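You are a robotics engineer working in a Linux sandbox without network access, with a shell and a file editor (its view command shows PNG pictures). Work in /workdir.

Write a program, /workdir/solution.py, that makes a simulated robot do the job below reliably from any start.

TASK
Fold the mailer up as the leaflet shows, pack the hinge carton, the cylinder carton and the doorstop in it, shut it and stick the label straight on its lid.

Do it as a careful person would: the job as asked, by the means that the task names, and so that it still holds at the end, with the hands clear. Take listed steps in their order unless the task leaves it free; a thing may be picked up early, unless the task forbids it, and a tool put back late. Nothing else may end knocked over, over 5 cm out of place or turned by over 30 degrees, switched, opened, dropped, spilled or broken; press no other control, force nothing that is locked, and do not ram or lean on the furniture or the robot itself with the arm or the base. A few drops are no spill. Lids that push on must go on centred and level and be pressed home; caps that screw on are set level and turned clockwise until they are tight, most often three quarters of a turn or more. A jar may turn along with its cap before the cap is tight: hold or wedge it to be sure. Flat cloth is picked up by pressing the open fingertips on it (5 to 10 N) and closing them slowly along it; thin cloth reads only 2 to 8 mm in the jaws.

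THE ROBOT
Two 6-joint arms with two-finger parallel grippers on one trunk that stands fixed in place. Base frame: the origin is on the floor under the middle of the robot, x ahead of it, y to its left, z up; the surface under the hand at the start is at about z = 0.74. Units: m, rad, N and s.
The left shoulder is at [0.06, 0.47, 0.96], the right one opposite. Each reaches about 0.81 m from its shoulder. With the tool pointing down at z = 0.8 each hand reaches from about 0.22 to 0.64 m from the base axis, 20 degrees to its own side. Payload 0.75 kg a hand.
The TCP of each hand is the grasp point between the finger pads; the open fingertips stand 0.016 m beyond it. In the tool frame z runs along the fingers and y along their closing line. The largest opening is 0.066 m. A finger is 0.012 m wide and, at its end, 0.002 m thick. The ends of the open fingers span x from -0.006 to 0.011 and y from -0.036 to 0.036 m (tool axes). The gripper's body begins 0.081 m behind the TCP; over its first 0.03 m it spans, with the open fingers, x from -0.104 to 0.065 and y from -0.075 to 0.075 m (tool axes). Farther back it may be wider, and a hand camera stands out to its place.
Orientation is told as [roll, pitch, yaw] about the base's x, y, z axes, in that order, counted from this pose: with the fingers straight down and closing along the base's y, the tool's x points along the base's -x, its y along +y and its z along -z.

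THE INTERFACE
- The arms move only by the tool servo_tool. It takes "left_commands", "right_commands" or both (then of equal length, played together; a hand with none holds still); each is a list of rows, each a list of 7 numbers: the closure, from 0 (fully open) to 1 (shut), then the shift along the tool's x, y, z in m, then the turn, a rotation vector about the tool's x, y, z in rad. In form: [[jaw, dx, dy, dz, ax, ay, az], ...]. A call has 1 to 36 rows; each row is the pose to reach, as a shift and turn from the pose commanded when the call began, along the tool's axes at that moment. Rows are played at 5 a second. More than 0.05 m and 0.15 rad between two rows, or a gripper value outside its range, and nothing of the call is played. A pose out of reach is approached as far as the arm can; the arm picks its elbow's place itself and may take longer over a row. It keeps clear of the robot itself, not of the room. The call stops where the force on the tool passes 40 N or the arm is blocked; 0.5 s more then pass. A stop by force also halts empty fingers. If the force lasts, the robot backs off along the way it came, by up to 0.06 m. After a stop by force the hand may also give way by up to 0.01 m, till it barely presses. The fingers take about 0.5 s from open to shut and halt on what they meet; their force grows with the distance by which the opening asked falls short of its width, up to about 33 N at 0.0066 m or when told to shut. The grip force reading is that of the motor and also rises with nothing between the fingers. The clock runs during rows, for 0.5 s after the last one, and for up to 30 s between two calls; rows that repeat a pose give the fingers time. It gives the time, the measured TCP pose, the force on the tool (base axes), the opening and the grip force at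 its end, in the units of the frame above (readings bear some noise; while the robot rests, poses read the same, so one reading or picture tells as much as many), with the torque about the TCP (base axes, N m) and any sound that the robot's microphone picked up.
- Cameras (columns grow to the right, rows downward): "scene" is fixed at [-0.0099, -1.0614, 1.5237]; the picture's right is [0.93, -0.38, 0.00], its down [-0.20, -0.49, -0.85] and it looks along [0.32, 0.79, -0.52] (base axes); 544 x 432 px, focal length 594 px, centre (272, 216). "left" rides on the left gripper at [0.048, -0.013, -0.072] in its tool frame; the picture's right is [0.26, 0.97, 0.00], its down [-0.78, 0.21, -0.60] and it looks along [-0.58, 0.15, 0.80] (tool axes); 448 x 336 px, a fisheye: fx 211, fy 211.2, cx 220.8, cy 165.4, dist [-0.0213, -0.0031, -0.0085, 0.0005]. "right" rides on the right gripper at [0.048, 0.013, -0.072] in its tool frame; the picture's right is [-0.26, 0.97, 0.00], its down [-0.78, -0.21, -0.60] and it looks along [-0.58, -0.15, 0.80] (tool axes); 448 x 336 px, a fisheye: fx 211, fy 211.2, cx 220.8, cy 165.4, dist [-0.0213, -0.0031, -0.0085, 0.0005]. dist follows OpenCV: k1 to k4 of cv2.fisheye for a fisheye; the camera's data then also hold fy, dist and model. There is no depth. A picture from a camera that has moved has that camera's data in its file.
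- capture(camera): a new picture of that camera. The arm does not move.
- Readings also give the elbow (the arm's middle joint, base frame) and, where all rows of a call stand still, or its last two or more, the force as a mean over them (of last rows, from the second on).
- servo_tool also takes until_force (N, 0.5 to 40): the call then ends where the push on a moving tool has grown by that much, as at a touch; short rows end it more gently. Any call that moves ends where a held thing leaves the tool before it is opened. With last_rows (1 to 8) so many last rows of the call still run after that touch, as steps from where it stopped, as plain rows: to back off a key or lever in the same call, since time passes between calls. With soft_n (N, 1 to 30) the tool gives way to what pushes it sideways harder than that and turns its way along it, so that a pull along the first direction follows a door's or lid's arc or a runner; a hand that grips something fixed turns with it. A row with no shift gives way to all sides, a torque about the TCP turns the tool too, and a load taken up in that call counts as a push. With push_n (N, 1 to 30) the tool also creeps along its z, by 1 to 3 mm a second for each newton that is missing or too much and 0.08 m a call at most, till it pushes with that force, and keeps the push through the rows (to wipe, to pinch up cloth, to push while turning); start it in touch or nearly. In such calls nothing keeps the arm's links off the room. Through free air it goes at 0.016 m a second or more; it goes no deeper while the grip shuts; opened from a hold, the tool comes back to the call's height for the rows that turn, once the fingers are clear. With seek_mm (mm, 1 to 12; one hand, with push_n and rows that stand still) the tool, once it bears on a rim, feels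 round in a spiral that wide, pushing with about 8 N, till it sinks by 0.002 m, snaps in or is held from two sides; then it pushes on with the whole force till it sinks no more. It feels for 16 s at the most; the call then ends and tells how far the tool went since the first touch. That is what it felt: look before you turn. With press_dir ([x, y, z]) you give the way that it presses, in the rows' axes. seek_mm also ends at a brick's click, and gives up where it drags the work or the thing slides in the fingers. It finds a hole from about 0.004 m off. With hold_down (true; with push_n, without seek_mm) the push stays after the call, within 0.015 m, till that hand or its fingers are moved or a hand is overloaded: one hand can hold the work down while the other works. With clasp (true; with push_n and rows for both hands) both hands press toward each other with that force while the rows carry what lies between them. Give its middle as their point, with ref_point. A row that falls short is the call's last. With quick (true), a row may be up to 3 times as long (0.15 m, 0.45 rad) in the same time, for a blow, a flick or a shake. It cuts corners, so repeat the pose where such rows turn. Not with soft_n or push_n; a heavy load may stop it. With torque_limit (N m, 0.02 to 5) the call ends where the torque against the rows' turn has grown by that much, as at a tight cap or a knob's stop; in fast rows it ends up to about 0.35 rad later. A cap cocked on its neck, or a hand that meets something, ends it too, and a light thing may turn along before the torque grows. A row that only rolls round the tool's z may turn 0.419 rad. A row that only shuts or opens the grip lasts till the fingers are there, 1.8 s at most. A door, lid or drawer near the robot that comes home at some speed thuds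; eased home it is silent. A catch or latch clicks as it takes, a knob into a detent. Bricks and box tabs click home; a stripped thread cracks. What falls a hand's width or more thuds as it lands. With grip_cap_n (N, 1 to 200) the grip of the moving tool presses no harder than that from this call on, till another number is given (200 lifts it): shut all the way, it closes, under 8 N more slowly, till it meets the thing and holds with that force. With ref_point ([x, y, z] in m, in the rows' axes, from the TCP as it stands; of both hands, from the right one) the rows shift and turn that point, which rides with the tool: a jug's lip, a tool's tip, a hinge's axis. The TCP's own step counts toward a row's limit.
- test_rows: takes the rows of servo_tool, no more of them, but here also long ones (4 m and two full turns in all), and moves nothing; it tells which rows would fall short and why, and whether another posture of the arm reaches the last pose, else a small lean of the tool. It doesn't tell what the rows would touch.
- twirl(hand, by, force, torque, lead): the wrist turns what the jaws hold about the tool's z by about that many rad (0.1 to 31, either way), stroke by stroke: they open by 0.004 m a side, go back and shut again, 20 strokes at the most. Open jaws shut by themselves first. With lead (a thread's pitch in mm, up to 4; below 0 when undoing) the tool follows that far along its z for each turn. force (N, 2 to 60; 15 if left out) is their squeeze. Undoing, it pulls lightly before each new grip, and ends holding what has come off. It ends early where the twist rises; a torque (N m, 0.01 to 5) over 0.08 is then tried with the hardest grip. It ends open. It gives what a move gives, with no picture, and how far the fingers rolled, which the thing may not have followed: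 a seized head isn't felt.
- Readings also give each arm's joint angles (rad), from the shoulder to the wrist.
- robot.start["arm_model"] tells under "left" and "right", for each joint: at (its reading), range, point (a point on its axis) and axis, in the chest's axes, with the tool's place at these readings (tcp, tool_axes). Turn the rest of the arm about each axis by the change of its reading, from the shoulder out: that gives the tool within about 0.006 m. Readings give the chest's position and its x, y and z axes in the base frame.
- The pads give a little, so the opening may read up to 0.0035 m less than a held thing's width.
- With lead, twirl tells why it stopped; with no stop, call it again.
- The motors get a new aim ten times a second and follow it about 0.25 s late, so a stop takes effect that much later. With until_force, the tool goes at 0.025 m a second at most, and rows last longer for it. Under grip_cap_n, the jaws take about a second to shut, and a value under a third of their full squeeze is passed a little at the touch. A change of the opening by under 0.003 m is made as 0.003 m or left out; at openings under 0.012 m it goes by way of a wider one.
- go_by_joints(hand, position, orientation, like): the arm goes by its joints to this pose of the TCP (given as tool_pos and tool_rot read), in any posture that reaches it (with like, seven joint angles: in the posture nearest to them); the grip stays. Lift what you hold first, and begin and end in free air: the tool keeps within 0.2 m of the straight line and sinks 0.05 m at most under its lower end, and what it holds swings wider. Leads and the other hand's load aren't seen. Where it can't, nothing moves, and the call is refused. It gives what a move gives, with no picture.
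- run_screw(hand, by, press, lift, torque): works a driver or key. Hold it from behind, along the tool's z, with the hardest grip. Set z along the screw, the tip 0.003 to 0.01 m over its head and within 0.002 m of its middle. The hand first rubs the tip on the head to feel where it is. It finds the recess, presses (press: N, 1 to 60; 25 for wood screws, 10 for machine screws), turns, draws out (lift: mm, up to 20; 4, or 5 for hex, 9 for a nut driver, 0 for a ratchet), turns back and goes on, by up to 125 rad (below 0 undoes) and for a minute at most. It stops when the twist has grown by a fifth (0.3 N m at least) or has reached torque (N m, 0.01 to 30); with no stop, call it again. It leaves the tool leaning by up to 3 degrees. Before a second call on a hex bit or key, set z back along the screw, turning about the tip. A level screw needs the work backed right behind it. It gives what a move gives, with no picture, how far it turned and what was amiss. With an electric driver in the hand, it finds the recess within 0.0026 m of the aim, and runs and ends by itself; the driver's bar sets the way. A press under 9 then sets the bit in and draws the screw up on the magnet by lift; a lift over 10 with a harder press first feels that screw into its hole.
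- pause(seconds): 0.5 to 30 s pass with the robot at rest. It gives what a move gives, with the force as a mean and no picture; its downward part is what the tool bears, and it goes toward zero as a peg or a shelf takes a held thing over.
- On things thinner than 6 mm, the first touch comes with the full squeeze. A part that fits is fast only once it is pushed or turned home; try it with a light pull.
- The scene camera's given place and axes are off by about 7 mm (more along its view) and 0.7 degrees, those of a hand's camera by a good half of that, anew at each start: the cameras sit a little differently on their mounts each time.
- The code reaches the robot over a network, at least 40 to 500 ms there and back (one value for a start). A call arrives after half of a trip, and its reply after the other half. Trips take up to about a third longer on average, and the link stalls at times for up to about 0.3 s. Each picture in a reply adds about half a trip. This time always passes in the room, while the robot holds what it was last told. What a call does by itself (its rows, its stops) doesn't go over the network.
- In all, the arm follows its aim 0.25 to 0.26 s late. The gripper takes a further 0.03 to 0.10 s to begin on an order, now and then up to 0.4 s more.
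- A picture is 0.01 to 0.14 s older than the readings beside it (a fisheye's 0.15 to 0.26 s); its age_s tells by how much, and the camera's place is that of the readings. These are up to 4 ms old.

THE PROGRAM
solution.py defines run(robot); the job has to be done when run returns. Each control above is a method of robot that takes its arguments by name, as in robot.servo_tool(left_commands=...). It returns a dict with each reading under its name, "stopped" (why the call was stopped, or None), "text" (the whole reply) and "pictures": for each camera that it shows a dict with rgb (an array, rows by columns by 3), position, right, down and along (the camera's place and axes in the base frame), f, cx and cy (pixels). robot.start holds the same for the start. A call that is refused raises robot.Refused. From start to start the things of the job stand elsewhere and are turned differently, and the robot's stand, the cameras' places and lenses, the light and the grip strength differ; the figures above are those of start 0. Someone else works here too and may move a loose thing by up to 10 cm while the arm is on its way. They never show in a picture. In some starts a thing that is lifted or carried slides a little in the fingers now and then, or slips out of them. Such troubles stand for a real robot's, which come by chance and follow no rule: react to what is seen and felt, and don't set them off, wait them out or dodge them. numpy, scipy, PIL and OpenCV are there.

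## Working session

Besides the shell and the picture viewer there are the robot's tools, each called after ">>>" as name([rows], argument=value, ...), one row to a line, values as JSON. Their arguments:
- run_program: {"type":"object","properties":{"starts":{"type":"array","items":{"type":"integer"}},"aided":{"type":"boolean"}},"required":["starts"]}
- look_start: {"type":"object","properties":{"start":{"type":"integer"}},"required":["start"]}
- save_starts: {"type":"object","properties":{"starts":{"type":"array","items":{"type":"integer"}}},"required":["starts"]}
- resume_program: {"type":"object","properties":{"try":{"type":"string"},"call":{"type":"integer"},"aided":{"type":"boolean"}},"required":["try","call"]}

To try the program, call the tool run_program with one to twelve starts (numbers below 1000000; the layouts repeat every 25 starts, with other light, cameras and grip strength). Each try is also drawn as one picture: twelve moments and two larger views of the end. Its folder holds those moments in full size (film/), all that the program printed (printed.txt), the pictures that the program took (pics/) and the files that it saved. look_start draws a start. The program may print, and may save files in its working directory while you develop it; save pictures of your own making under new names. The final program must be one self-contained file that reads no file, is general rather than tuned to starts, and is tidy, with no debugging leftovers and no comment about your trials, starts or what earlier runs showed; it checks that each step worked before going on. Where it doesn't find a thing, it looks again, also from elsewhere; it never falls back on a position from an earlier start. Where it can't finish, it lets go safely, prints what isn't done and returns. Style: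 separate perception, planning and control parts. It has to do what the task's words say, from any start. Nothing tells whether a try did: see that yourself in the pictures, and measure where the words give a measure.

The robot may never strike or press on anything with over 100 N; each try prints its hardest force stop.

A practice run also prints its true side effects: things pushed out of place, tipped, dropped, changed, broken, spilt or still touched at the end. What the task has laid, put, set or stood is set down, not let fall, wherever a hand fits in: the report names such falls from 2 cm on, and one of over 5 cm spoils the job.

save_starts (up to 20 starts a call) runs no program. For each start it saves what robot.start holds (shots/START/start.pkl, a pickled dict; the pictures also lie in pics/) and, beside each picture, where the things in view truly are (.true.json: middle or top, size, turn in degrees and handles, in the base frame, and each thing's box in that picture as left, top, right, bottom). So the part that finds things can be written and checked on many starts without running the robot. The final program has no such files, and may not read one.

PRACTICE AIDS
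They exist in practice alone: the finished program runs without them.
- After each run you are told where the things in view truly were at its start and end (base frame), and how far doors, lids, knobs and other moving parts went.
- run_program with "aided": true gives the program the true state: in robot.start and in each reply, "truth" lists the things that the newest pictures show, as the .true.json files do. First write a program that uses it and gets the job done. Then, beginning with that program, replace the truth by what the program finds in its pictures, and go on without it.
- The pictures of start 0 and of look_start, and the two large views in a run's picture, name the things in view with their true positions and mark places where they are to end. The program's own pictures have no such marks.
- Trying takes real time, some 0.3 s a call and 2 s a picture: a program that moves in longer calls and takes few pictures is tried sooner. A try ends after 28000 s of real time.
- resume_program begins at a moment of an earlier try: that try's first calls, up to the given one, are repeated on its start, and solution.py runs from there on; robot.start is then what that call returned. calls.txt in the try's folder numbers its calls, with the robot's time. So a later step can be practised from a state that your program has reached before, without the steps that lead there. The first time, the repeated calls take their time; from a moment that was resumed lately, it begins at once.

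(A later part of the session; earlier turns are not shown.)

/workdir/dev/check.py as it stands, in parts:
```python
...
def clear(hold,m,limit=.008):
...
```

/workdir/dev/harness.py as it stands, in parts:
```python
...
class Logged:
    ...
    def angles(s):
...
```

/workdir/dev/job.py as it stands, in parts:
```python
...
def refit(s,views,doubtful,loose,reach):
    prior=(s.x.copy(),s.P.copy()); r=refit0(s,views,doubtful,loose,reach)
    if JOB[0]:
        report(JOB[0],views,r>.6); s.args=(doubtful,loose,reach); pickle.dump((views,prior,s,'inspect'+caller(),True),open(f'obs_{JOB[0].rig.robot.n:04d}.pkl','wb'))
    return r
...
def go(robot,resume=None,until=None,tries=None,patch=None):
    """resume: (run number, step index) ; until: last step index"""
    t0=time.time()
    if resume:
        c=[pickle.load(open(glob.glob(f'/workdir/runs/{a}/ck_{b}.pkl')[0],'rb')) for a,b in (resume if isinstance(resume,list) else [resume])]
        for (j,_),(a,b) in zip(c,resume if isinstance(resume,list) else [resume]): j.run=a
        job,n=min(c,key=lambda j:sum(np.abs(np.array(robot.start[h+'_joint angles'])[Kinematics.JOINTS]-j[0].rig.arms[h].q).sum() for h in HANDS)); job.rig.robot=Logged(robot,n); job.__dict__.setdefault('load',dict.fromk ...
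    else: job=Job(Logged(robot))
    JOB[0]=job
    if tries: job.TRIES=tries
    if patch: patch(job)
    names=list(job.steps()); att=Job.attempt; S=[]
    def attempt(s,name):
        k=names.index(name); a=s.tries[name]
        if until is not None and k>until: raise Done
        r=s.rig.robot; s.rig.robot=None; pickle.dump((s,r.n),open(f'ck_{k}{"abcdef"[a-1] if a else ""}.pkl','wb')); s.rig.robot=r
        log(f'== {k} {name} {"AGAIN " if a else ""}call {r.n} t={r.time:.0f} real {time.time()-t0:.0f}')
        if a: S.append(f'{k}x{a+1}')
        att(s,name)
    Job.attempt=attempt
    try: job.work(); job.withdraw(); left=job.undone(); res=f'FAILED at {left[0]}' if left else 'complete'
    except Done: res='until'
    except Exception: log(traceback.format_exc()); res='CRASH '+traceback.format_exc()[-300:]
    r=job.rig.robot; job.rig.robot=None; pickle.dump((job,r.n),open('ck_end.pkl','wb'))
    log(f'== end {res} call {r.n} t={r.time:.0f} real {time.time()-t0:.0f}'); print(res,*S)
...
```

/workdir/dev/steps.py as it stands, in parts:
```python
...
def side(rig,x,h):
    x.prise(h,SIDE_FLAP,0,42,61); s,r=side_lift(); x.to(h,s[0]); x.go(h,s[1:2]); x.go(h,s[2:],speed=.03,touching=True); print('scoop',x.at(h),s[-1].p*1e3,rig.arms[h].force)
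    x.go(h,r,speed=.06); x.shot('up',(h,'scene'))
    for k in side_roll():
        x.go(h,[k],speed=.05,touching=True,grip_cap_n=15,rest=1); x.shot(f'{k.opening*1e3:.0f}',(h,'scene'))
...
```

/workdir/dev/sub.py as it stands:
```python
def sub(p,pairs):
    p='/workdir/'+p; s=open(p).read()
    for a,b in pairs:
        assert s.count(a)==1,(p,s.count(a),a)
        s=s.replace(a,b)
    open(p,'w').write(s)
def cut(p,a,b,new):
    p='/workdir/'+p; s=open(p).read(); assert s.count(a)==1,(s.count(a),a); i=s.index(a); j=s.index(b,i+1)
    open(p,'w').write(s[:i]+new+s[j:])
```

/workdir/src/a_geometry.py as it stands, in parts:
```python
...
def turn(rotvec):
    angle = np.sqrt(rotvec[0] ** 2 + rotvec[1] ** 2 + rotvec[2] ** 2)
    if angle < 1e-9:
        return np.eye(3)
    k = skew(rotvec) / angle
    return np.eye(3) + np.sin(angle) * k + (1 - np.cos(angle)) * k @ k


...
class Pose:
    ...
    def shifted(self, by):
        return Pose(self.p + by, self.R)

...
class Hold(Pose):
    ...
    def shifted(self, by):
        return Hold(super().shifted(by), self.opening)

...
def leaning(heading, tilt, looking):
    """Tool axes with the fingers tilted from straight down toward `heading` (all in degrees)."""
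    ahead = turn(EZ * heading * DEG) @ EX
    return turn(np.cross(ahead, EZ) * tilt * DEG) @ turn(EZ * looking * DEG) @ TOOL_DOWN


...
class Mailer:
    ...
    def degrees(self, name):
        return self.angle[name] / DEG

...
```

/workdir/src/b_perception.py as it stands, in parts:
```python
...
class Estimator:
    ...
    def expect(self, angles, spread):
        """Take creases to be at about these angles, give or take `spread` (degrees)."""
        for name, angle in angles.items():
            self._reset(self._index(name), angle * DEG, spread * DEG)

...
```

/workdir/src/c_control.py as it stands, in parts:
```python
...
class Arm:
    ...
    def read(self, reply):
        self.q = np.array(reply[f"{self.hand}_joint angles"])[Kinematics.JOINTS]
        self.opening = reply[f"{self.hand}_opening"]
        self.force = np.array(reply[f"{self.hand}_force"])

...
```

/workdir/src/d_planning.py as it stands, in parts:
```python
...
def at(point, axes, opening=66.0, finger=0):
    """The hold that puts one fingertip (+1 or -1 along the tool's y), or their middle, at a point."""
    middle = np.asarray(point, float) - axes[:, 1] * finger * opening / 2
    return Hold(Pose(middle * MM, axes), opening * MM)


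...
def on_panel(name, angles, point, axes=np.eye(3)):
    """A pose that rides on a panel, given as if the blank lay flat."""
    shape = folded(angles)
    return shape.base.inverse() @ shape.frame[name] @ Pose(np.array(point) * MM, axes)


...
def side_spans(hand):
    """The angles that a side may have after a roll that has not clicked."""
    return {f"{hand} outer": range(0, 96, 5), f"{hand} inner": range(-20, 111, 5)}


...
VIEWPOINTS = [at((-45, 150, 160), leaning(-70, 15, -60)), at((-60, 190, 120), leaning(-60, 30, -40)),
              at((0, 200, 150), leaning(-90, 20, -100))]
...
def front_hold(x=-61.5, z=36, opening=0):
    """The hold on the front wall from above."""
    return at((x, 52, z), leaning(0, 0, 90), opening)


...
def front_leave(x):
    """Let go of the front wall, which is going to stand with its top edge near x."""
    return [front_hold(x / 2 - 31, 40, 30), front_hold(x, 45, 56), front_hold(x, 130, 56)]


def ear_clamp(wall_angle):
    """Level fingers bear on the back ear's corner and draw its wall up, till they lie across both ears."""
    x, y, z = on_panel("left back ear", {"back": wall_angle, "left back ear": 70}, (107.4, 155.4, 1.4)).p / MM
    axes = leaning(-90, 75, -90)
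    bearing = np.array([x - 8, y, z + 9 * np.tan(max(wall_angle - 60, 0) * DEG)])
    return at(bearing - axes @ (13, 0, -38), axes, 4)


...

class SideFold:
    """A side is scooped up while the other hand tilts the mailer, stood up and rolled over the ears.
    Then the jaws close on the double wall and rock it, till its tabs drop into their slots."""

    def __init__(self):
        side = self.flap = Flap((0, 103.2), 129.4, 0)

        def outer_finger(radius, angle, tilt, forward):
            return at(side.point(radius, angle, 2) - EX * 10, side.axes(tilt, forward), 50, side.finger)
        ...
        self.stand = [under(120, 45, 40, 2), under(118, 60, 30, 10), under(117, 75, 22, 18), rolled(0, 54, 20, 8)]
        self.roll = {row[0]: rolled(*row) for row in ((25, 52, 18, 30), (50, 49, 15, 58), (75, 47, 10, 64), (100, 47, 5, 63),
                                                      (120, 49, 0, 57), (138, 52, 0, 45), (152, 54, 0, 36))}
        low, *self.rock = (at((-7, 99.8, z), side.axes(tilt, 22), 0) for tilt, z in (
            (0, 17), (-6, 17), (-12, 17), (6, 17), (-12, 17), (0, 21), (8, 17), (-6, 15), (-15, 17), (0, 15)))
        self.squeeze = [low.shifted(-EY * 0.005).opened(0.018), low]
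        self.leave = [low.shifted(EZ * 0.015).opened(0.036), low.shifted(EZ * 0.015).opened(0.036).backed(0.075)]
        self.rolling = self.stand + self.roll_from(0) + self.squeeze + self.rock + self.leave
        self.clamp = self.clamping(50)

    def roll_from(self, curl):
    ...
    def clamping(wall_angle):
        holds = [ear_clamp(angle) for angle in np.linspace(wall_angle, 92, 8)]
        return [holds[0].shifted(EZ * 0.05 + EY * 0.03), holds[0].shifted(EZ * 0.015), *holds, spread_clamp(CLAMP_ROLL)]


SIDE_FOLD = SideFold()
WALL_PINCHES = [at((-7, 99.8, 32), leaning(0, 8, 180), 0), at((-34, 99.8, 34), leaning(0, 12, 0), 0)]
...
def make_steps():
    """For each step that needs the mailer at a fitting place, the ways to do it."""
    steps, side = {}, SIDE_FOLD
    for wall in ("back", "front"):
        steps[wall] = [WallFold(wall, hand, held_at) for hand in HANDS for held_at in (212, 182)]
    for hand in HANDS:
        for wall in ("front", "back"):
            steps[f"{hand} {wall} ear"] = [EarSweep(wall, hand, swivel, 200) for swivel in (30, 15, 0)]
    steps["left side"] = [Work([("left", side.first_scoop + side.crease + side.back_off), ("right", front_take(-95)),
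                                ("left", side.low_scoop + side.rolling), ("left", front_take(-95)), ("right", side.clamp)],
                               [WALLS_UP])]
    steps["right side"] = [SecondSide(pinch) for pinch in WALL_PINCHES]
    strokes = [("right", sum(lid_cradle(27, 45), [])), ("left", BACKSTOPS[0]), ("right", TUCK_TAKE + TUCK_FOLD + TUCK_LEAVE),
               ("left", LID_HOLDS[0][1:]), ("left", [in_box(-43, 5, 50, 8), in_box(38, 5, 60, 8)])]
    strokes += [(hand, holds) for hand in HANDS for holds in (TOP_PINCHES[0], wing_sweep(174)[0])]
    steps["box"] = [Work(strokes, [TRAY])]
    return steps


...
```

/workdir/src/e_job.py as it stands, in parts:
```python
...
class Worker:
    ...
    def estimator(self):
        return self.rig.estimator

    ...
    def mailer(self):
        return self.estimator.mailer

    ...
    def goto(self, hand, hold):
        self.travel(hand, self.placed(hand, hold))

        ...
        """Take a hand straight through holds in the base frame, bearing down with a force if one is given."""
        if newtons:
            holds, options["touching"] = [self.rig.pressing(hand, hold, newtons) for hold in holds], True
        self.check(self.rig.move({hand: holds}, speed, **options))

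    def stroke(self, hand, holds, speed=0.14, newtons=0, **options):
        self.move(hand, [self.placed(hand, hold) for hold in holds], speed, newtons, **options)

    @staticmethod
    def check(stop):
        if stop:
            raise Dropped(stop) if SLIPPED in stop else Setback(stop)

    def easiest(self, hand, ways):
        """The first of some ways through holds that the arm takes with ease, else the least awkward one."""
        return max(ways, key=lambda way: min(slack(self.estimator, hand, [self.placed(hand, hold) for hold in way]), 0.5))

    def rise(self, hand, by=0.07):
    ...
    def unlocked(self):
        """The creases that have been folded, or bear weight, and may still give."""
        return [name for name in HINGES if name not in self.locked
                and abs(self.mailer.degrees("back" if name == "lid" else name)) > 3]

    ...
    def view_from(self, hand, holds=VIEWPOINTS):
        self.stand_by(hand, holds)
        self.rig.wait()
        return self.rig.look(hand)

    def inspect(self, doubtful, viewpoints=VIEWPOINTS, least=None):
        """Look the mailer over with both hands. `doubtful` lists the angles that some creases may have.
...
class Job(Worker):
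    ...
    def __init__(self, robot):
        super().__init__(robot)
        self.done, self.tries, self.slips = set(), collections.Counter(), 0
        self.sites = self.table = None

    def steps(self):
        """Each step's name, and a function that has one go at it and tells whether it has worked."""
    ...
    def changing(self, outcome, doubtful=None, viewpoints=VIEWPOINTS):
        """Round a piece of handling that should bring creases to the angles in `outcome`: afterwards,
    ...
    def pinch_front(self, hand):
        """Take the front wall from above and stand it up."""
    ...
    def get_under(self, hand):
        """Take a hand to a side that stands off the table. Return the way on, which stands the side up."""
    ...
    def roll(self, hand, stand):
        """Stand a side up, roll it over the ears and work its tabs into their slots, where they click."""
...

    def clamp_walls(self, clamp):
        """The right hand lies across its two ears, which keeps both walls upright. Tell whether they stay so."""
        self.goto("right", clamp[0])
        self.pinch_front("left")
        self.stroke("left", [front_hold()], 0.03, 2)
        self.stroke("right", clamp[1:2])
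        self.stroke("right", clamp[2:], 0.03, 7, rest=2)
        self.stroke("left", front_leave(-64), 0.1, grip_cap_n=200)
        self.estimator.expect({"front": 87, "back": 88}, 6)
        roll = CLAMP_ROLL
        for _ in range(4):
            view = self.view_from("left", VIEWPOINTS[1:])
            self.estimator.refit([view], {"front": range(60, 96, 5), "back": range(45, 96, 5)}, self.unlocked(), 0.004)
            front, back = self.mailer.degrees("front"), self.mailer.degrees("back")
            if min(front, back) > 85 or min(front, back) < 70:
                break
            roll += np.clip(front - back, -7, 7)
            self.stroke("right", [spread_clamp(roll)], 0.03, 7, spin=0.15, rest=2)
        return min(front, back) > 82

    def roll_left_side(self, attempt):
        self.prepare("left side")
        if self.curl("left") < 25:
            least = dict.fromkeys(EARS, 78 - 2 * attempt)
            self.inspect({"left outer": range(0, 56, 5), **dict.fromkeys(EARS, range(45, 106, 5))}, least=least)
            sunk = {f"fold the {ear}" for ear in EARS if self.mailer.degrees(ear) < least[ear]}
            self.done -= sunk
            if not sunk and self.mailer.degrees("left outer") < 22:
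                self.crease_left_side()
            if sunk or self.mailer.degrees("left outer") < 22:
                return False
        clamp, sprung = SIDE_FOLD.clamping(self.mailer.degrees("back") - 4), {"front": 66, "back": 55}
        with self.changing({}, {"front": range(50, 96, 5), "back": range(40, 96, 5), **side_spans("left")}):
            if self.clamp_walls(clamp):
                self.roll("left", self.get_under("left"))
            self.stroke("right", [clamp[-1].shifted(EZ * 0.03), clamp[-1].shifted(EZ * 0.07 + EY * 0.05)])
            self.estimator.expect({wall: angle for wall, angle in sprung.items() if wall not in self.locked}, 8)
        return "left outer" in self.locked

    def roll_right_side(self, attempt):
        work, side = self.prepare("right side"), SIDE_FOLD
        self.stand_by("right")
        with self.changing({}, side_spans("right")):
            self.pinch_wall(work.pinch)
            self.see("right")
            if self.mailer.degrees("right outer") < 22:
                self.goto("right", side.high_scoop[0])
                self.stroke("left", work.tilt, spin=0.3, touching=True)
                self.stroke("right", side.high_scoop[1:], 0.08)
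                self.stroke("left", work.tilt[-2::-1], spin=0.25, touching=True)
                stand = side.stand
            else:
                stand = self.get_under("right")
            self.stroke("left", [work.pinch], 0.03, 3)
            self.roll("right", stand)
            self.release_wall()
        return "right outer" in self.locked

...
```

```bash
cd /workdir; d=$(ls -d runs/* | tail -1); echo $d; cat $d/log.txt | grep -v "pinch_front\|idle" | cut -c1-200
```

```text
runs/083_start116
== 7 roll the left side call 262 t=492 real 0
  [268] roll_left_side:568<attempt:189 lr 0.83 0.85 [376.  11.  -1.] d[ 1. -2. -1.] f=66 b=49 lid=-4? LfE=85/82 LbE=84/82 Lo=36 RfE=89/85 RbE=85
    275 roll_left_side:577<attempt:189 l at[-62.  51.  38.] off[-0. -1.  3.] o2.0 Fz5
    277 roll_left_side:577<attempt:189 r at[  1. -72.  64.] off[11.  2. 14.] o57.5 Fz9
  TRUE held0 ([0.375, 0.013, 0.741], 0.0, 0) RfE=86.0 RbE=83.4 f=88.8 LfE=82.8 Lo=30.9 LbE=81.9 b=87.2
  [282] roll_left_side:577<attempt:189 l 0.83 [376.  12.  -1.] d[ 1. -1. -1.] f=89 b=89 lid=-3 LfE=84? LbE=86? Lo=32? RfE=88 RbE=85
  TRUE free0 ([0.375, 0.013, 0.742], 0.0, 0) RfE=86.2 RbE=83.4 Li=1.2 f=87.0 b=87.6 Ltop=1.2
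  [291] roll_left_side:577<attempt:189 lr 0.78 0.83 [376.  12.  -1.] d[ 1. -1. -1.] f=66 b=59 lid=-3 LfE=85/82 LbE=84 Lo=32 RfE=87/83 RbE=84
    298 roll_left_side:577<attempt:189 l at[-61.  51.  38.] off[-0. -1.  3.] o2.2 Fz6
    300 roll_left_side:577<attempt:189 r at[  0. -72.  65.] off[10.  2. 15.] o58.5 Fz10
  TRUE held0 ([0.376, 0.014, 0.741], 0.0, 0) RfE=84.3 RbE=83.3 f=89.0 LfE=83.0 Lo=30.3 LbE=81.9 b=85.2
  [305] roll_left_side:577<attempt:189 l 0.85 [377.  12.  -0.] d[ 1. -2. -0.] f=87 b=88 lid=-4/-1 LfE=83? LbE=85? Lo=31? RfE=87/85 RbE=84
  TRUE free0 ([0.376, 0.014, 0.741], 0.0, 0) RfE=84.6 RbE=83.7 Li=1.1 f=87.3 b=86.5 Ltop=1.1
  [314] roll_left_side:577<attempt:189 lr 0.79 0.84 [377.  13.  -0.] d[ 1. -1. -0.] f=66 b=59 lid=-3 LfE=85 LbE=84 Lo=32 RfE=85/82 RbE=84
    321 roll_left_side:577<attempt:189 l at[-62.  50.  38.] off[-1. -2.  3.] o2.0 Fz4
    323 roll_left_side:577<attempt:189 r at[  5. -73.  66.] off[15.  0. 15.] o57.0 Fz10
  TRUE held-2.5 ([0.376, 0.015, 0.741], 0.0, 0) RbE=82.3 RfE=81.2 f=89.0 LfE=82.9 Lo=29.8 LbE=81.8 b=79.7
  [328] roll_left_side:577<attempt:189 l 0.86 [377.  13.  -1.] d[ 1. -2. -1.] f=86 b=78 lid=-3 LfE=84? LbE=86? Lo=30? RfE=85/82 RbE=84
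  TRUE free-2.5 ([0.376, 0.015, 0.742], 0.0, 0) RfE=82.0 RbE=82.5 Li=1.1 f=86.5 b=76.7
  [337] roll_left_side:577<attempt:189 lr 0.79 0.82 [377.  14.  -1.] d[ 1. -1. -1.] f=66 b=59 lid=-3 LfE=85/82 LbE=84 Lo=31 RfE=84/81 RbE=84
    344 roll_left_side:577<attempt:189 l at[-60.  50.  38.] off[ 2. -2.  3.] o2.6 Fz5
    346 roll_left_side:577<attempt:189 r at[ -5. -71.  64.] off[ 4.  3. 13.] o59.0 Fz8
  TRUE held2.5 ([0.381, 0.016, 0.741], 0.0, 0) RfE=81.4 LfE=82.5 f=87.3 RbE=87.6 Lo=28.9 LbE=82.7 b=89.1
  [351] roll_left_side:577<attempt:189 l 0.83 [382.  14.  -1.] d[ 1. -2. -1.] f=87 b=90 lid=-2 LfE=83? LbE=88? Lo=29? RfE=83 RbE=84/88
  TRUE free2.5 ([0.381, 0.016, 0.741], 0.0, 0) RfE=81.5 RbE=87.6 f=86.6 b=89.8
  [360] roll_left_side:577<attempt:189 lr 0.78 0.82 [382.  15.  -1.] d[ 1. -1. -1.] f=66 b=59 lid=-3 LfE=85 LbE=85/82 Lo=30 RfE=83/80 RbE=85
== end until call 360 t=660 real 153
```

```bash
cd /workdir; python - <<'EOF'
import sys; sys.path.insert(0,'dev')
from sub import *
cut('src/d_planning.py','def ear_clamp(wall_angle):','class SideFold:','''def ear_clamp(wall_angle, roll):
    """Level, spread fingers. One bears on the back ear's top edge and draws its wall up, till the other
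    lies on the front ear. They are rolled by some degrees toward the first. Return the ways on, along and off."""
    axes = turn(EY * roll * DEG) @ leaning(-90, 75, -90)
    knees = [on_panel("left back ear", {"back": angle, "left back ear": 84}, (120.5, 132.6, 1.4)).p / MM
             for angle in np.linspace(wall_angle, 96, 8)]
    draw = [at(knee + (-33, 4, 0) - axes @ (11, 0, -32), axes, 58) for knee in knees]
    return ([draw[0].shifted(EZ * 0.05 + EY * 0.03), draw[0].shifted(EZ * 0.015)], draw,
            [draw[-2].shifted(EZ * 0.03), draw[-2].shifted(EZ * 0.07 + EY * 0.05)])


''')
s=open('src/d_planning.py').read()
a=s.index('    @staticmethod\n    def clamping'); b=s.index('SIDE_FOLD = SideFold()')
s=s[:a].rstrip()+'\n\n\n'+s[b:]
s=s.replace("        self.clamp = self.clamping(50)\n","").replace('("right", side.clamp)],','("right", sum(ear_clamp(48, 2)[:2], []))],')
open('src/d_planning.py','w').write(s)
cut('src/e_job.py','    def clamp_walls(self, clamp):','    def roll_left_side','''    def clamp_walls(self, onto, draw):
        """The right hand lies across its two ears, which keeps both walls upright. Return their angles."""
        self.goto("right", onto[0])
        self.pinch_front("left")
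        self.stroke("left", [front_hold()], 0.03, 2)
        self.stroke("right", onto[1:])
        self.stroke("right", draw, 0.03, 10, rest=2)
        self.stroke("left", front_leave(-64), 0.1, grip_cap_n=200)
        self.estimator.expect({"front": 87, "back": 88}, 6)
        view = self.view_from("left", VIEWPOINTS[1:])
        self.estimator.refit([view], {"front": range(60, 96, 5), "back": range(45, 96, 5)}, self.unlocked(), 0.004)
        return self.mailer.degrees("front"), self.mailer.degrees("back")

''')
s=open('src/e_job.py').read()
a=s.index('        clamp, sprung = SIDE_FOLD.clamping'); b=s.index('    def roll_right_side')
s=s[:a]+'''        sprung, rolled = {"front": 66, "back": 58}, False
        for upright in (85, 84, 82):
            onto, draw, off = ear_clamp(self.mailer.degrees("back") - 2, self.clamp_roll)
            with self.changing({}, {"front": range(50, 96, 5), "back": range(40, 96, 5), **side_spans("left")}):
                front, back = self.clamp_walls(onto, draw)
                rolled = min(front, back) > upright
                if rolled:
                    self.roll("left", self.get_under("left"))
                else:
                    self.clamp_roll += 2 * np.sign(front - back)
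                self.stroke("right", off)
                self.estimator.expect({wall: angle for wall, angle in sprung.items() if wall not in self.locked}, 8)
            if rolled:
                break
        return "left outer" in self.locked

'''+s[b:]
s=s.replace("        self.sites = self.table = None\n","        self.sites = self.table = None\n        self.clamp_roll = 2.0       # degrees; trimmed when the clamp on the ears turns out lopsided\n")
open('src/e_job.py','w').write(s)
EOF
sed -i "s/job.__dict__.setdefault('load',dict.fromkeys(HANDS));/job.__dict__.setdefault('load',dict.fromkeys(HANDS)); job.__dict__.setdefault('clamp_roll',2.0);/" dev/job.py
cat > solution.py <<'EOF'
import sys; sys.path.insert(0,'/workdir/dev')
from job import *
def run(robot): go(robot,resume=[('080_start116','7m'),('075_start124',7),('075_start107',8)],until=8,tries=3)
EOF
python -c "import solution"; grep -n "clamp" src/*.py
```

```text
src/d_planning.py:427:def ear_clamp(wall_angle, roll):
src/d_planning.py:625:                                ("left", side.low_scoop + side.rolling), ("left", front_take(-95)), ("right", sum(ear_clamp(48, 2)[:2], []))],
src/e_job.py:162:        self.clamp_roll = 2.0       # degrees; trimmed when the clamp on the ears turns out lopsided
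src/e_job.py:545:    def clamp_walls(self, onto, draw):
src/e_job.py:571:            onto, draw, off = ear_clamp(self.mailer.degrees("back") - 2, self.clamp_roll)
src/e_job.py:573:                front, back = self.clamp_walls(onto, draw)
src/e_job.py:578:                    self.clamp_roll += 2 * np.sign(front - back)
```

>>> resume_program(try="080_start116", call=262, aided=true)

```text
start 116: the program ran to its end; ended at 634 s after 73 calls; force stops 0; side effects: none; picture: runs/084_start116/film.png
truly, at the start (base frame, m): mailer middle [0.311, 0.035, 0.741], turned -114.0 degrees; hinge carton middle [0.322, 0.289, 0.749], turned 54.0 degrees; mailer inside top [0.315, 0.034, 0.743], turned -114.0 degrees; cylinder carton middle [0.418, 0.362, 0.75], turned -95.0 degrees; doorstop middle [0.573, 0.141, 0.75], turned -104.0 degrees; label middle [0.56, -0.272, 0.815], turned -87.0 degrees; mailer right back ear middle [0.342, -0.119, 0.741], turned to 0.0 degrees (shut 90.0, open 0.0); mailer right outer wall middle [0.256, -0.088, 0.741], turned to 0.0 degrees (shut 90.0, open 0.0); mailer back wall middle [0.396, -0.003, 0.741], turned to -0.0 degrees (shut 90.0, open 0.0); mailer right wall top middle [0.241, -0.12, 0.741], turned to 0.0 degrees (shut 90.0, open 0.0); mailer left inner wall middle [0.395, 0.221, 0.741], turned to 0.0 degrees (shut 90.0, open 0.0); mailer right lid wing middle [0.433, -0.146, 0.741], turned to 0.0 degrees (shut 90.0, open 0.0); mailer left wall top middle [0.381, 0.19, 0.741], turned to 0.0 degrees (shut 90.0, open 0.0); mailer right inner wall middle [0.227, -0.151, 0.741], turned to 0.0 degrees (shut 90.0, open 0.0); mailer left outer wall middle [0.367, 0.158, 0.741], turned to 0.0 degrees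 (shut 90.0, open 0.0); mailer lid middle [0.479, -0.041, 0.741], turned to -0.0 degrees (shut 90.0, open 0.0)
truly, at the end (base frame, m): mailer middle [0.367, 0.0, 0.741], turned -89.0 degrees; hinge carton middle [0.326, 0.458, 0.749], turned 1.0 degrees; mailer inside top [0.371, 0.0, 0.743], turned -89.0 degrees; cylinder carton middle [0.463, 0.459, 0.75], turned -180.0 degrees; doorstop middle [0.604, 0.31, 0.75], turned -15.0 degrees; label middle [0.56, -0.272, 0.815], turned -87.0 degrees; mailer left lid wing middle [0.428, 0.116, 0.865], turned to 1.0 degrees (shut 90.0, open 0.0); mailer right lid wing middle [0.431, -0.115, 0.865], turned to 0.5 degrees (shut 90.0, open 0.0); mailer left wall top middle [0.365, 0.1, 0.805], turned to 80.7 degrees (shut 90.0, open 0.0); mailer right wall top middle [0.368, -0.1, 0.805], turned to 79.6 degrees (shut 90.0, open 0.0); mailer left outer wall middle [0.365, 0.103, 0.773], turned to 89.6 degrees (shut 90.0, open 0.0); mailer left inner wall middle [0.365, 0.096, 0.775], turned to 98.5 degrees (shut 90.0, open 0.0); mailer right outer wall middle [0.368, -0.104, 0.773], turned to 89.6 degrees (shut 90.0, open 0.0); mailer right inner wall middle [0.368, -0.096, 0.775], turned to 99.6 degrees (shut 90.0, open 0.0); mailer tuck flap middle [0.432, 0.001, 0.952], turned to -0.0 degrees (shut 90.0, open 0.0); mailer lid middle [0.43, 0.001, 0.864], turned to -0.7 degrees (shut 90.0, open 0.0)
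truly, parts that move: mailer right back ear turns from 90 (shut) to 0 (open) degrees: 0 at the start, 0 to 90 on the way, 89.6 at the end; mailer right outer wall turns from 90 (shut) to 0 (open) degrees: 0 at the start, 0 to 90.4 on the way, 89.6 at the end; mailer back wall turns from 90 (shut) to 0 (open) degrees: -0 at the start, -0 to 89.7 on the way, 89.7 at the end; mailer right wall top turns from 90 (shut) to 0 (open) degrees: 0 at the start, 0 to 99.4 on the way, 79.6 at the end; mailer left inner wall turns from 90 (shut) to 0 (open) degrees: 0 at the start, 0 to 109.3 on the way, 98.5 at the end; mailer right lid wing turns from 90 (shut) to 0 (open) degrees: 0 at the start, 0 to 0.5 on the way, 0.5 at the end; mailer left wall top turns from 90 (shut) to 0 (open) degrees: 0 at the start, 0 to 99.3 on the way, 80.7 at the end; mailer right inner wall turns from 90 (shut) to 0 (open) degrees: 0 at the start, 0 to 109.5 on the way, 99.6 at the end
until
```

>>> resume_program(try="075_start124", call=210, aided=true)

```text
start 124: the program ran to its end; ended at 566 s after 92 calls; force stops 0; side effects: none; picture: runs/085_start124/film.png
truly, at the start (base frame, m): mailer middle [0.349, 0.076, 0.741], turned -109.0 degrees; hinge carton middle [0.315, 0.327, 0.749], turned -27.0 degrees; mailer inside top [0.353, 0.074, 0.743], turned -109.0 degrees; cylinder carton middle [0.544, 0.268, 0.75], turned 147.0 degrees; doorstop middle [0.441, 0.359, 0.75], turned 1.0 degrees; label middle [0.557, -0.267, 0.815], turned -71.0 degrees; mailer right outer wall middle [0.306, -0.052, 0.741], turned to 0.0 degrees (shut 90.0, open 0.0); mailer right front ear middle [0.221, -0.016, 0.741], turned to -0.0 degrees (shut 90.0, open 0.0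); mailer right wall top middle [0.295, -0.085, 0.741], turned to 0.0 degrees (shut 90.0, open 0.0); mailer right inner wall middle [0.284, -0.118, 0.741], turned to 0.0 degrees (shut 90.0, open 0.0); mailer front wall middle [0.261, 0.105, 0.741], turned to 0.0 degrees (shut 90.0, open 0.0); mailer right back ear middle [0.395, -0.074, 0.741], turned to 0.0 degrees (shut 90.0, open 0.0); mailer left inner wall middle [0.415, 0.269, 0.741], turned to 0.0 degrees (shut 90.0, open 0.0); mailer left wall top middle [0.404, 0.237, 0.741], turned to 0.0 degrees (shut 90.0, open 0.0); mailer back wall middle [0.437, 0.046, 0.741], turned to -0.0 degrees (shut 90.0, open 0.0); mailer left outer wall middle [0.392, 0.204, 0.741], turned to 0.0 degrees (shut 90.0, open 0.0)
truly, at the end (base frame, m): mailer middle [0.393, 0.009, 0.741], turned -88.0 degrees; hinge carton middle [0.333, 0.47, 0.749], turned 0.0 degrees; mailer inside top [0.397, 0.009, 0.743], turned -88.0 degrees; cylinder carton middle [0.617, 0.336, 0.75], turned -121.0 degrees; doorstop middle [0.451, 0.47, 0.75], turned 1.0 degrees; label middle [0.557, -0.267, 0.815], turned -71.0 degrees; mailer left lid wing middle [0.45, 0.127, 0.865], turned to 0.9 degrees (shut 90.0, open 0.0); mailer right lid wing middle [0.459, -0.104, 0.865], turned to 0.5 degrees (shut 90.0, open 0.0); mailer left wall top middle [0.389, 0.109, 0.805], turned to 81.4 degrees (shut 90.0, open 0.0); mailer right wall top middle [0.397, -0.091, 0.805], turned to 81.2 degrees (shut 90.0, open 0.0); mailer left outer wall middle [0.389, 0.113, 0.773], turned to 89.6 degrees (shut 90.0, open 0.0); mailer left inner wall middle [0.389, 0.105, 0.775], turned to 97.9 degrees (shut 90.0, open 0.0); mailer right outer wall middle [0.397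, -0.094, 0.773], turned to 89.6 degrees (shut 90.0, open 0.0); mailer right inner wall middle [0.396, -0.087, 0.775], turned to 98.1 degrees (shut 90.0, open 0.0); mailer tuck flap middle [0.456, 0.012, 0.952], turned to -0.0 degrees (shut 90.0, open 0.0); mailer lid middle [0.455, 0.012, 0.864], turned to -0.7 degrees (shut 90.0, open 0.0)
truly, parts that move: mailer right outer wall turns from 90 (shut) to 0 (open) degrees: 0 at the start, -0.2 to 90.4 on the way, 89.6 at the end; mailer right front ear turns from 90 (shut) to 0 (open) degrees: -0 at the start, -2.8 to 169.3 on the way, 89.5 at the end; mailer right wall top turns from 90 (shut) to 0 (open) degrees: 0 at the start, -0.2 to 99.2 on the way, 81.2 at the end; mailer right inner wall turns from 90 (shut) to 0 (open) degrees: 0 at the start, 0 to 109.4 on the way, 98.1 at the end; mailer front wall turns from 90 (shut) to 0 (open) degrees: 0 at the start, 0 to 89.8 on the way, 89 at the end; mailer right back ear turns from 90 (shut) to 0 (open) degrees: 0 at the start, -3.2 to 167.8 on the way, 89.6 at the end; mailer left inner wall turns from 90 (shut) to 0 (open) degrees: 0 at the start, -0.1 to 109.4 on the way, 97.9 at the end; mailer left wall top turns from 90 (shut) to 0 (open) degrees: 0 at the start, -0.2 to 99.2 on the way, 81.4 at the end
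until
```

```bash
cd /workdir; for d in $(ls -d runs/* | tail -2); do echo $d; cat $d/log.txt | grep -v "pinch_front\|idle" | cut -c1-200; done
```

```text
runs/084_start116
== 7 roll the left side call 262 t=492 real 0
  [268] roll_left_side:562<attempt:190 lr 0.83 0.84 [376.  11.  -1.] d[ 1. -2. -1.] f=66 b=49 lid=-4? LfE=85/82 LbE=84/82 Lo=36 RfE=89/85 RbE=84
    275 clamp_walls:549<roll_left_side:573 l at[-62.  49.  39.] off[-1. -3.  4.] o2.0 Fz5
    277 clamp_walls:551<roll_left_side:573 r at[ -0. -72.  64.] off[ 9.  2. 13.] o57.5 Fz9
  [281] clamp_walls:555<roll_left_side:573 l 0.84 [377.  11.  -1.] d[ 1. -2. -1.] f=90 b=90 lid=-3 LfE=84? LbE=87? Lo=31? RfE=89/86 RbE=84
    284 roll:519<roll_left_side:576 l at[-6. 86. 24.] off[ 1. -1.  4.] o36.0 Fz5
    285 roll:521<roll_left_side:576 l at[-7. 92. 22.] off[ 0. -8.  5.] o19.6 Fz-3
    286 roll:524<roll_left_side:576 l at[-5. 97. 22.] off[ 2. -3.  5.] o9.0 Fz8
  [287] heard: click, click
    287 roll:524<roll_left_side:576 l at[-5. 98. 22.] off[ 2. -2.  5.] o12.4 Fz7
  [295] roll_left_side:572<attempt:190 lr 0.74 0.78 [378.   8.  -2.] d[ 2. -2. -1.] lid=-2 RfE=88 RbE=86
== 8 roll the right side call 295 t=559 real 59
  [298] pinch_wall:398<tow:413 l 0.55 [378.   7.  -2.] d[ 2. -3. -1.] lid=-2 RfE=87? RbE=86?
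    300 pinch_wall:400<tow:413 l at[ -6. 100.  33.] off[ 1. -0.  1.] o8.7 Fz5
    302 tow:415<prepare:365 l at[-19.  89.  34.] off[4. 2. 1.] o8.7 Fz4
    303 release_wall:405<tow:417 l at[ -3. 102.  33.] off[4. 3. 1.] o29.6 Fz-0
    304 release_wall:406<tow:417 l at[-15. 102. 105.] off[-0.  0. -3.] o29.6 Fz-5
  [310] tow:418<prepare:365 lr 0.73 0.77 [366.  -2.   0.] d[ 1. -1. -1.] lid=-2 RfE=88 RbE=86
  [313] pinch_wall:398<roll_right_side:589 l 0.67 [367.  -4.   0.] d[ 2. -3. -1.] lid=-2 RfE=87 RbE=86?
    315 pinch_wall:400<roll_right_side:589 l at[ -7. 101.  32.] off[-0.  1.  0.] o8.7 Fz8
  [316] roll_right_side:590<attempt:190 r 0.80 [367.  -1.   0.] d[ 2. -2.  0.] lid=-3 RfE=87? RbE=86?
    318 roll_right_side:593<attempt:190 l at[ -7. 113.  31.] off[ 0. -1.  0.] o8.7 Fz-4
    320 roll_right_side:595<attempt:190 l at[ -6. 103.  33.] off[ 1. -0.  1.] o8.7 Fz3
    321 roll_right_side:599<attempt:190 l at[-5. 98. 33.] off[ 2. -1.  3.] o8.7 Fz5
    323 roll:519<roll_right_side:600 r at[ -4. -85.  24.] off[3. 2. 4.] o36.6 Fz6
    324 roll:521<roll_right_side:600 r at[ -6. -94.  23.] off[1. 5. 6.] o19.2 Fz-1
    325 roll:524<roll_right_side:600 r at[ -4. -99.  23.] off[3. 1. 6.] o9.2 Fz10
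  [326] heard: click, click
    326 roll:524<roll_right_side:600 r at[  -2. -101.   22.] off[ 5. -1.  5.] o12.6 Fz7
    328 release_wall:405<roll_right_side:601 l at[-6. 97. 32.] off[ 1. -2.  2.] o29.6 Fz1
    329 release_wall:406<roll_right_side:601 l at[-19.  96. 103.] off[-1. -1. -3.] o29.6 Fz-5
  [335] roll_right_side:588<attempt:190 lr 0.75 0.75 [368.  -2.   0.] d[ 1. -2. -1.] lid=-2
== end until call 335 t=634 real 131
runs/085_start124
== 7 roll the left side call 210 t=399 real 0
  [214] drag:381<prepare:365 lr 0.77 0.72 [383. 134.  -4.] d[2. 0. 1.] f=50 b=43 lid=-2? LfE=87/83 LbE=84 RfE=90/86 RbE=86
    216 drag:386<prepare:365 lr at[ 30. 201.   2.] off[-0.  1.  5.] o66.0 Fz14
    217 drag:387<prepare:365 lr at[13. 60.  3.] off[6. 3. 6.] o65.6 Fz9
  [220] drag:392<prepare:365 lr 0.57 0.55 [388.  11.   4.] d[2. 0. 1.] f=50 b=44/47 lid=-3/-0 LfE=87/83 LbE=85/82 RfE=90/85 RbE=86?
  [226] roll_left_side:562<attempt:190 lr 0.78 0.87 [387.  12.   4.] d[1. 1. 1.] f=51 b=47 lid=-2 LfE=86/83 LbE=84 RfE=90/85 RbE=86
  [231] stopped in row 5 (right hand): the held thing left the tool; the commanded pose is now the measured one
  [236] crease_left_side:536<roll_left_side:566 l 0.77 [390.  12.   3.] d[1. 2. 1.] f=88 b=47 lid=-2? LfE=86/83 LbE=85/82 RfE=89/85 RbE=86
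    239 crease_left_side:539<roll_left_side:566 r at[-62. -51.  38.] off[-0.  1.  4.] o2.0 Fz14
  [248] crease_left_side:533<roll_left_side:566 lr 0.77 0.88 [390.  10.   3.] d[2. 0. 1.] f=65 b=49 lid=-3? LfE=86/83 LbE=84 Lo=37 RfE=88/85 RbE=86
    255 clamp_walls:549<roll_left_side:573 l at[-61.  51.  37.] off[ 1. -1.  3.] o2.0 Fz3
    257 clamp_walls:551<roll_left_side:573 r at[ -2. -71.  64.] off[ 8.  2. 14.] o56.8 Fz7
  [261] clamp_walls:555<roll_left_side:573 l 0.83 [390.  11.   3.] d[2. 1. 1.] f=87 b=90 lid=-2 LfE=84? LbE=89? Lo=32? RfE=89/85 RbE=86
    264 roll:519<roll_left_side:576 l at[-6. 85. 24.] off[ 1. -2.  4.] o35.6 Fz5
    265 roll:521<roll_left_side:576 l at[-5. 96. 25.] off[ 2. -4.  8.] o8.4 Fz-1
    266 roll:524<roll_left_side:576 l at[-5. 96. 24.] off[ 1. -4.  7.] o9.2 Fz7
  [267] heard: click, click
    267 roll:524<roll_left_side:576 l at[-3. 97. 25.] off[ 4. -3.  8.] o11.6 Fz11
  [275] roll_left_side:572<attempt:190 lr 0.75 0.78 [391.   8.   2.] d[ 2. -0.  0.] RfE=89/86 RbE=89/86
== 8 roll the right side call 275 t=518 real 118
  [278] pinch_wall:398<roll_right_side:589 l 0.57 [390.   7.   2.] d[ 1. -1.  0.] RfE=88 RbE=89?
    280 pinch_wall:400<roll_right_side:589 l at[ -6. 101.  31.] off[ 1.  1. -1.] o8.4 Fz7
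  [281] roll_right_side:590<attempt:190 r 0.82 [391.   9.   2.] d[1. 1. 1.] lid=-2 RfE=88? RbE=89?
    283 roll_right_side:593<attempt:190 l at[ -8. 113.  30.] off[-1.  0. -1.] o8.4 Fz-5
    285 roll_right_side:595<attempt:190 l at[ -6. 104.  32.] off[1. 1. 0.] o8.4 Fz2
    286 roll_right_side:599<attempt:190 l at[ -6. 100.  31.] off[1. 0. 1.] o8.4 Fz3
  [288] stopped in row 15 (right hand): the held thing left the tool; the commanded pose is now the measured one
    289 roll:519<roll_right_side:600 r at[ -5. -85.  23.] off[0. 0. 0.] o36.0 Fz0
    290 roll:519<roll_right_side:600 r at[ -6. -86.  22.] off[-1. -1. -1.] o35.6 Fz4
    291 roll:521<roll_right_side:600 r at[ -4. -97.  23.] off[3. 3. 6.] o8.4 Fz-1
    292 roll:524<roll_right_side:600 r at[ -5. -98.  22.] off[3. 2. 5.] o8.8 Fz8
  [293] heard: click, click
    293 roll:524<roll_right_side:600 r at[ -3. -98.  24.] off[4. 2. 7.] o11.2 Fz9
    295 release_wall:405<roll_right_side:601 l at[-5. 98. 31.] off[ 3. -2.  2.] o30.4 Fz2
    296 release_wall:406<roll_right_side:601 l at[-16. 101. 105.] off[-1.  1. -0.] o30.4 Fz-5
  [302] roll_right_side:588<attempt:190 lr 0.70 0.76 [395.   9.   3.] d[2. 0. 1.] lid=-2
== end until call 302 t=566 real 168
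```

```bash
cd /workdir; grep "^==" runs/075_start107/log.txt | tail -6; cat > solution.py <<'EOF'
import sys; sys.path.insert(0,'/workdir/dev')
from job import *
def patch(job):
    job.tries.clear()
    if '107' in job.run: job.inspect(side_spans('right'))
def run(robot): go(robot,resume=[('079_start116','7a'),('075_start107','8a')],until=8,tries=2,patch=patch)
EOF
```

```text
== 6 fold the right back ear call 177 t=426 real 436
== 7 roll the left side call 196 t=477 real 475
== 8 roll the right side call 252 t=610 real 606
== 8 roll the right side AGAIN call 285 t=685 real 673
== 8 roll the right side AGAIN call 292 t=700 real 684
== end FAILED at roll the right side call 299 t=713 real 693
```

>>> resume_program(try="079_start116", call=309, aided=true)

```text
start 116: the program ran to its end; ended at 775 s after 84 calls; force stops 0; side effects: none; picture: runs/086_start116/film.png
truly, at the start (base frame, m): mailer middle [0.311, 0.035, 0.741], turned -114.0 degrees; hinge carton middle [0.322, 0.289, 0.749], turned 54.0 degrees; mailer inside top [0.315, 0.034, 0.743], turned -114.0 degrees; cylinder carton middle [0.418, 0.362, 0.75], turned -95.0 degrees; doorstop middle [0.573, 0.141, 0.75], turned -104.0 degrees; label middle [0.56, -0.272, 0.815], turned -87.0 degrees; mailer right back ear middle [0.342, -0.119, 0.741], turned to 0.0 degrees (shut 90.0, open 0.0); mailer right outer wall middle [0.256, -0.088, 0.741], turned to 0.0 degrees (shut 90.0, open 0.0); mailer back wall middle [0.396, -0.003, 0.741], turned to -0.0 degrees (shut 90.0, open 0.0); mailer right wall top middle [0.241, -0.12, 0.741], turned to 0.0 degrees (shut 90.0, open 0.0); mailer left inner wall middle [0.395, 0.221, 0.741], turned to 0.0 degrees (shut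 90.0, open 0.0); mailer right lid wing middle [0.433, -0.146, 0.741], turned to 0.0 degrees (shut 90.0, open 0.0); mailer left wall top middle [0.381, 0.19, 0.741], turned to 0.0 degrees (shut 90.0, open 0.0); mailer right inner wall middle [0.227, -0.151, 0.741], turned to 0.0 degrees (shut 90.0, open 0.0); mailer left outer wall middle [0.367, 0.158, 0.741], turned to 0.0 degrees (shut 90.0, open 0.0); mailer lid middle [0.479, -0.041, 0.741], turned to -0.0 degrees (shut 90.0, open 0.0)
truly, at the end (base frame, m): mailer middle [0.365, 0.001, 0.741], turned -73.0 degrees; hinge carton middle [0.326, 0.458, 0.749], turned 1.0 degrees; mailer inside top [0.369, 0.003, 0.743], turned -73.0 degrees; cylinder carton middle [0.463, 0.459, 0.75], turned -180.0 degrees; doorstop middle [0.604, 0.31, 0.75], turned -15.0 degrees; label middle [0.56, -0.272, 0.815], turned -87.0 degrees; mailer left lid wing middle [0.454, 0.149, 0.846], turned to 0.9 degrees (shut 90.0, open 0.0); mailer left wall top middle [0.323, 0.14, 0.792], turned to 37.1 degrees (shut 90.0, open 0.0); mailer right inner wall middle [0.424, -0.194, 0.742], turned to 0.0 degrees (shut 90.0, open 0.0); mailer left inner wall middle [0.331, 0.114, 0.81], turned to 67.6 degrees (shut 90.0, open 0.0); mailer right front ear middle [0.349, -0.119, 0.779], turned to 66.2 degrees (shut 90.0, open 0.0); mailer right wall top middle [0.414, -0.161, 0.742], turned to -0.0 degrees (shut 90.0, open 0.0); mailer left back ear middle [0.387, 0.116, 0.782], turned to 82.3 degrees (shut 90.0, open 0.0); mailer left outer wall middle [0.329, 0.12, 0.765], turned to 48.8 degrees (shut 90.0, open 0.0); label feeder middle [0.603, -0.27, 0.777], turned -87.0 degrees; mailer right outer wall middle [0.404, -0.128, 0.742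], turned to 0.5 degrees (shut 90.0, open 0.0)
truly, parts that move: mailer right back ear turns from 90 (shut) to 0 (open) degrees: 0 at the start, 0 to 93 on the way, 66.3 at the end; mailer right outer wall turns from 90 (shut) to 0 (open) degrees: 0 at the start, 0 to 2.2 on the way, 0.5 at the end; mailer back wall turns from 90 (shut) to 0 (open) degrees: -0 at the start, -0 to 87.5 on the way, 58.2 at the end; mailer right wall top turns from 90 (shut) to 0 (open) degrees: 0 at the start, -0.1 to 0 on the way, -0 at the end; mailer left inner wall turns from 90 (shut) to 0 (open) degrees: 0 at the start, 0 to 118.6 on the way, 67.6 at the end; mailer right lid wing turns from 90 (shut) to 0 (open) degrees: 0 at the start, 0 to 0.5 on the way, 0.4 at the end; mailer left wall top turns from 90 (shut) to 0 (open) degrees: 0 at the start, -0.2 to 71.2 on the way, 37.1 at the end; mailer right inner wall turns from 90 (shut) to 0 (open) degrees: 0 at the start, 0 to 0.1 on the way, 0 at the end
FAILED at roll the left side 7x2
```

>>> resume_program(try="075_start107", call=285, aided=true)

```text
start 107: the program ran to its end; ended at 824 s after 59 calls; force stops 1, the hardest at 43 N; side effects: none; picture: runs/087_start107/film.png
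truly, at the start (base frame, m): mailer middle [0.297, -0.042, 0.741], turned -75.0 degrees; hinge carton middle [0.471, 0.396, 0.749], turned 76.0 degrees; mailer inside top [0.301, -0.041, 0.743], turned -75.0 degrees; cylinder carton middle [0.511, 0.268, 0.75], turned 108.0 degrees; doorstop middle [0.329, 0.341, 0.75], turned 13.0 degrees; label middle [0.364, -0.396, 0.815], turned -65.0 degrees; mailer right outer wall middle [0.333, -0.173, 0.741], turned to 0.0 degrees (shut 90.0, open 0.0); mailer right back ear middle [0.419, -0.141, 0.741], turned to 0.0 degrees (shut 90.0, open 0.0); mailer back wall middle [0.387, -0.018, 0.741], turned to -0.0 degrees (shut 90.0, open 0.0); mailer right wall top middle [0.342, -0.206, 0.741], turned to 0.0 degrees (shut 90.0, open 0.0); mailer right front ear middle [0.242, -0.19, 0.741], turned to -0.0 degrees (shut 90.0, open 0.0); mailer right inner wall middle [0.351, -0.239, 0.741], turned to 0.0 degrees (shut 90.0, open 0.0); mailer front wall middle [0.207, -0.067, 0.741], turned to 0.0 degrees (shut 90.0, open 0.0); mailer left lid wing middle [0.445, 0.118, 0.741], turned to 0.0 degrees (shut 90.0, open 0.0); mailer left inner wall middle [0.243, 0.154, 0.741], turned to 0.0 degrees (shut 90.0, open 0.0); mailer left back ear middle [0.351, 0.105, 0.741], turned to 0.0 degrees (shut 90.0, open 0.0)
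truly, at the end (base frame, m): mailer middle [0.353, -0.003, 0.741], turned -92.0 degrees; hinge carton middle [0.471, 0.396, 0.749], turned 76.0 degrees; mailer inside top [0.357, -0.003, 0.743], turned -92.0 degrees; cylinder carton middle [0.6, 0.301, 0.75], turned -61.0 degrees; doorstop middle [0.329, 0.341, 0.75], turned 13.0 degrees; label middle [0.364, -0.396, 0.815], turned -65.0 degrees; label feeder middle [0.403, -0.378, 0.777], turned -65.0 degrees; mailer right lid wing middle [0.415, -0.121, 0.865], turned to 0.4 degrees (shut 90.0, open 0.0); mailer left lid wing middle [0.424, 0.11, 0.865], turned to 1.0 degrees (shut 90.0, open 0.0); mailer right inner wall middle [0.347, -0.139, 0.828], turned to 1.5 degrees (shut 90.0, open 0.0); mailer right wall top middle [0.346, -0.145, 0.794], turned to 47.7 degrees (shut 90.0, open 0.0); mailer left wall top middle [0.357, 0.098, 0.805], turned to 82.3 degrees (shut 90.0, open 0.0); mailer right outer wall middle [0.347, -0.126, 0.766], turned to 50.7 degrees (shut 90.0, open 0.0); mailer left outer wall middle [0.357, 0.101, 0.773], turned to 89.6 degrees (shut 90.0, open 0.0); mailer left back ear middle [0.392, 0.096, 0.773], turned to 89.5 degrees (shut 90.0, open 0.0); mailer left inner wall middle [0.357, 0.094, 0.774], turned to 97.0 degrees (shut 90.0, open 0.0)
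truly, parts that move: mailer right outer wall turns from 90 (shut) to 0 (open) degrees: 0 at the start, -0.4 to 90.6 on the way, 50.7 at the end; mailer right back ear turns from 90 (shut) to 0 (open) degrees: 0 at the start, -3.3 to 168.5 on the way, 87.2 at the end; mailer back wall turns from 90 (shut) to 0 (open) degrees: -0 at the start, -0 to 87.5 on the way, 87.5 at the end; mailer right wall top turns from 90 (shut) to 0 (open) degrees: 0 at the start, -0.2 to 83.2 on the way, 47.7 at the end; mailer right front ear turns from 90 (shut) to 0 (open) degrees: -0 at the start, -2.1 to 167.2 on the way, 86.6 at the end; mailer right inner wall turns from 90 (shut) to 0 (open) degrees: 0 at the start, 0 to 10 on the way, 1.5 at the end; mailer front wall turns from 90 (shut) to 0 (open) degrees: 0 at the start, -0.6 to 90.4 on the way, 87.6 at the end; mailer left lid wing turns from 90 (shut) to 0 (open) degrees: 0 at the start, 0 to 1.1 on the way, 1 at the end
FAILED at roll the right side 8x2
```

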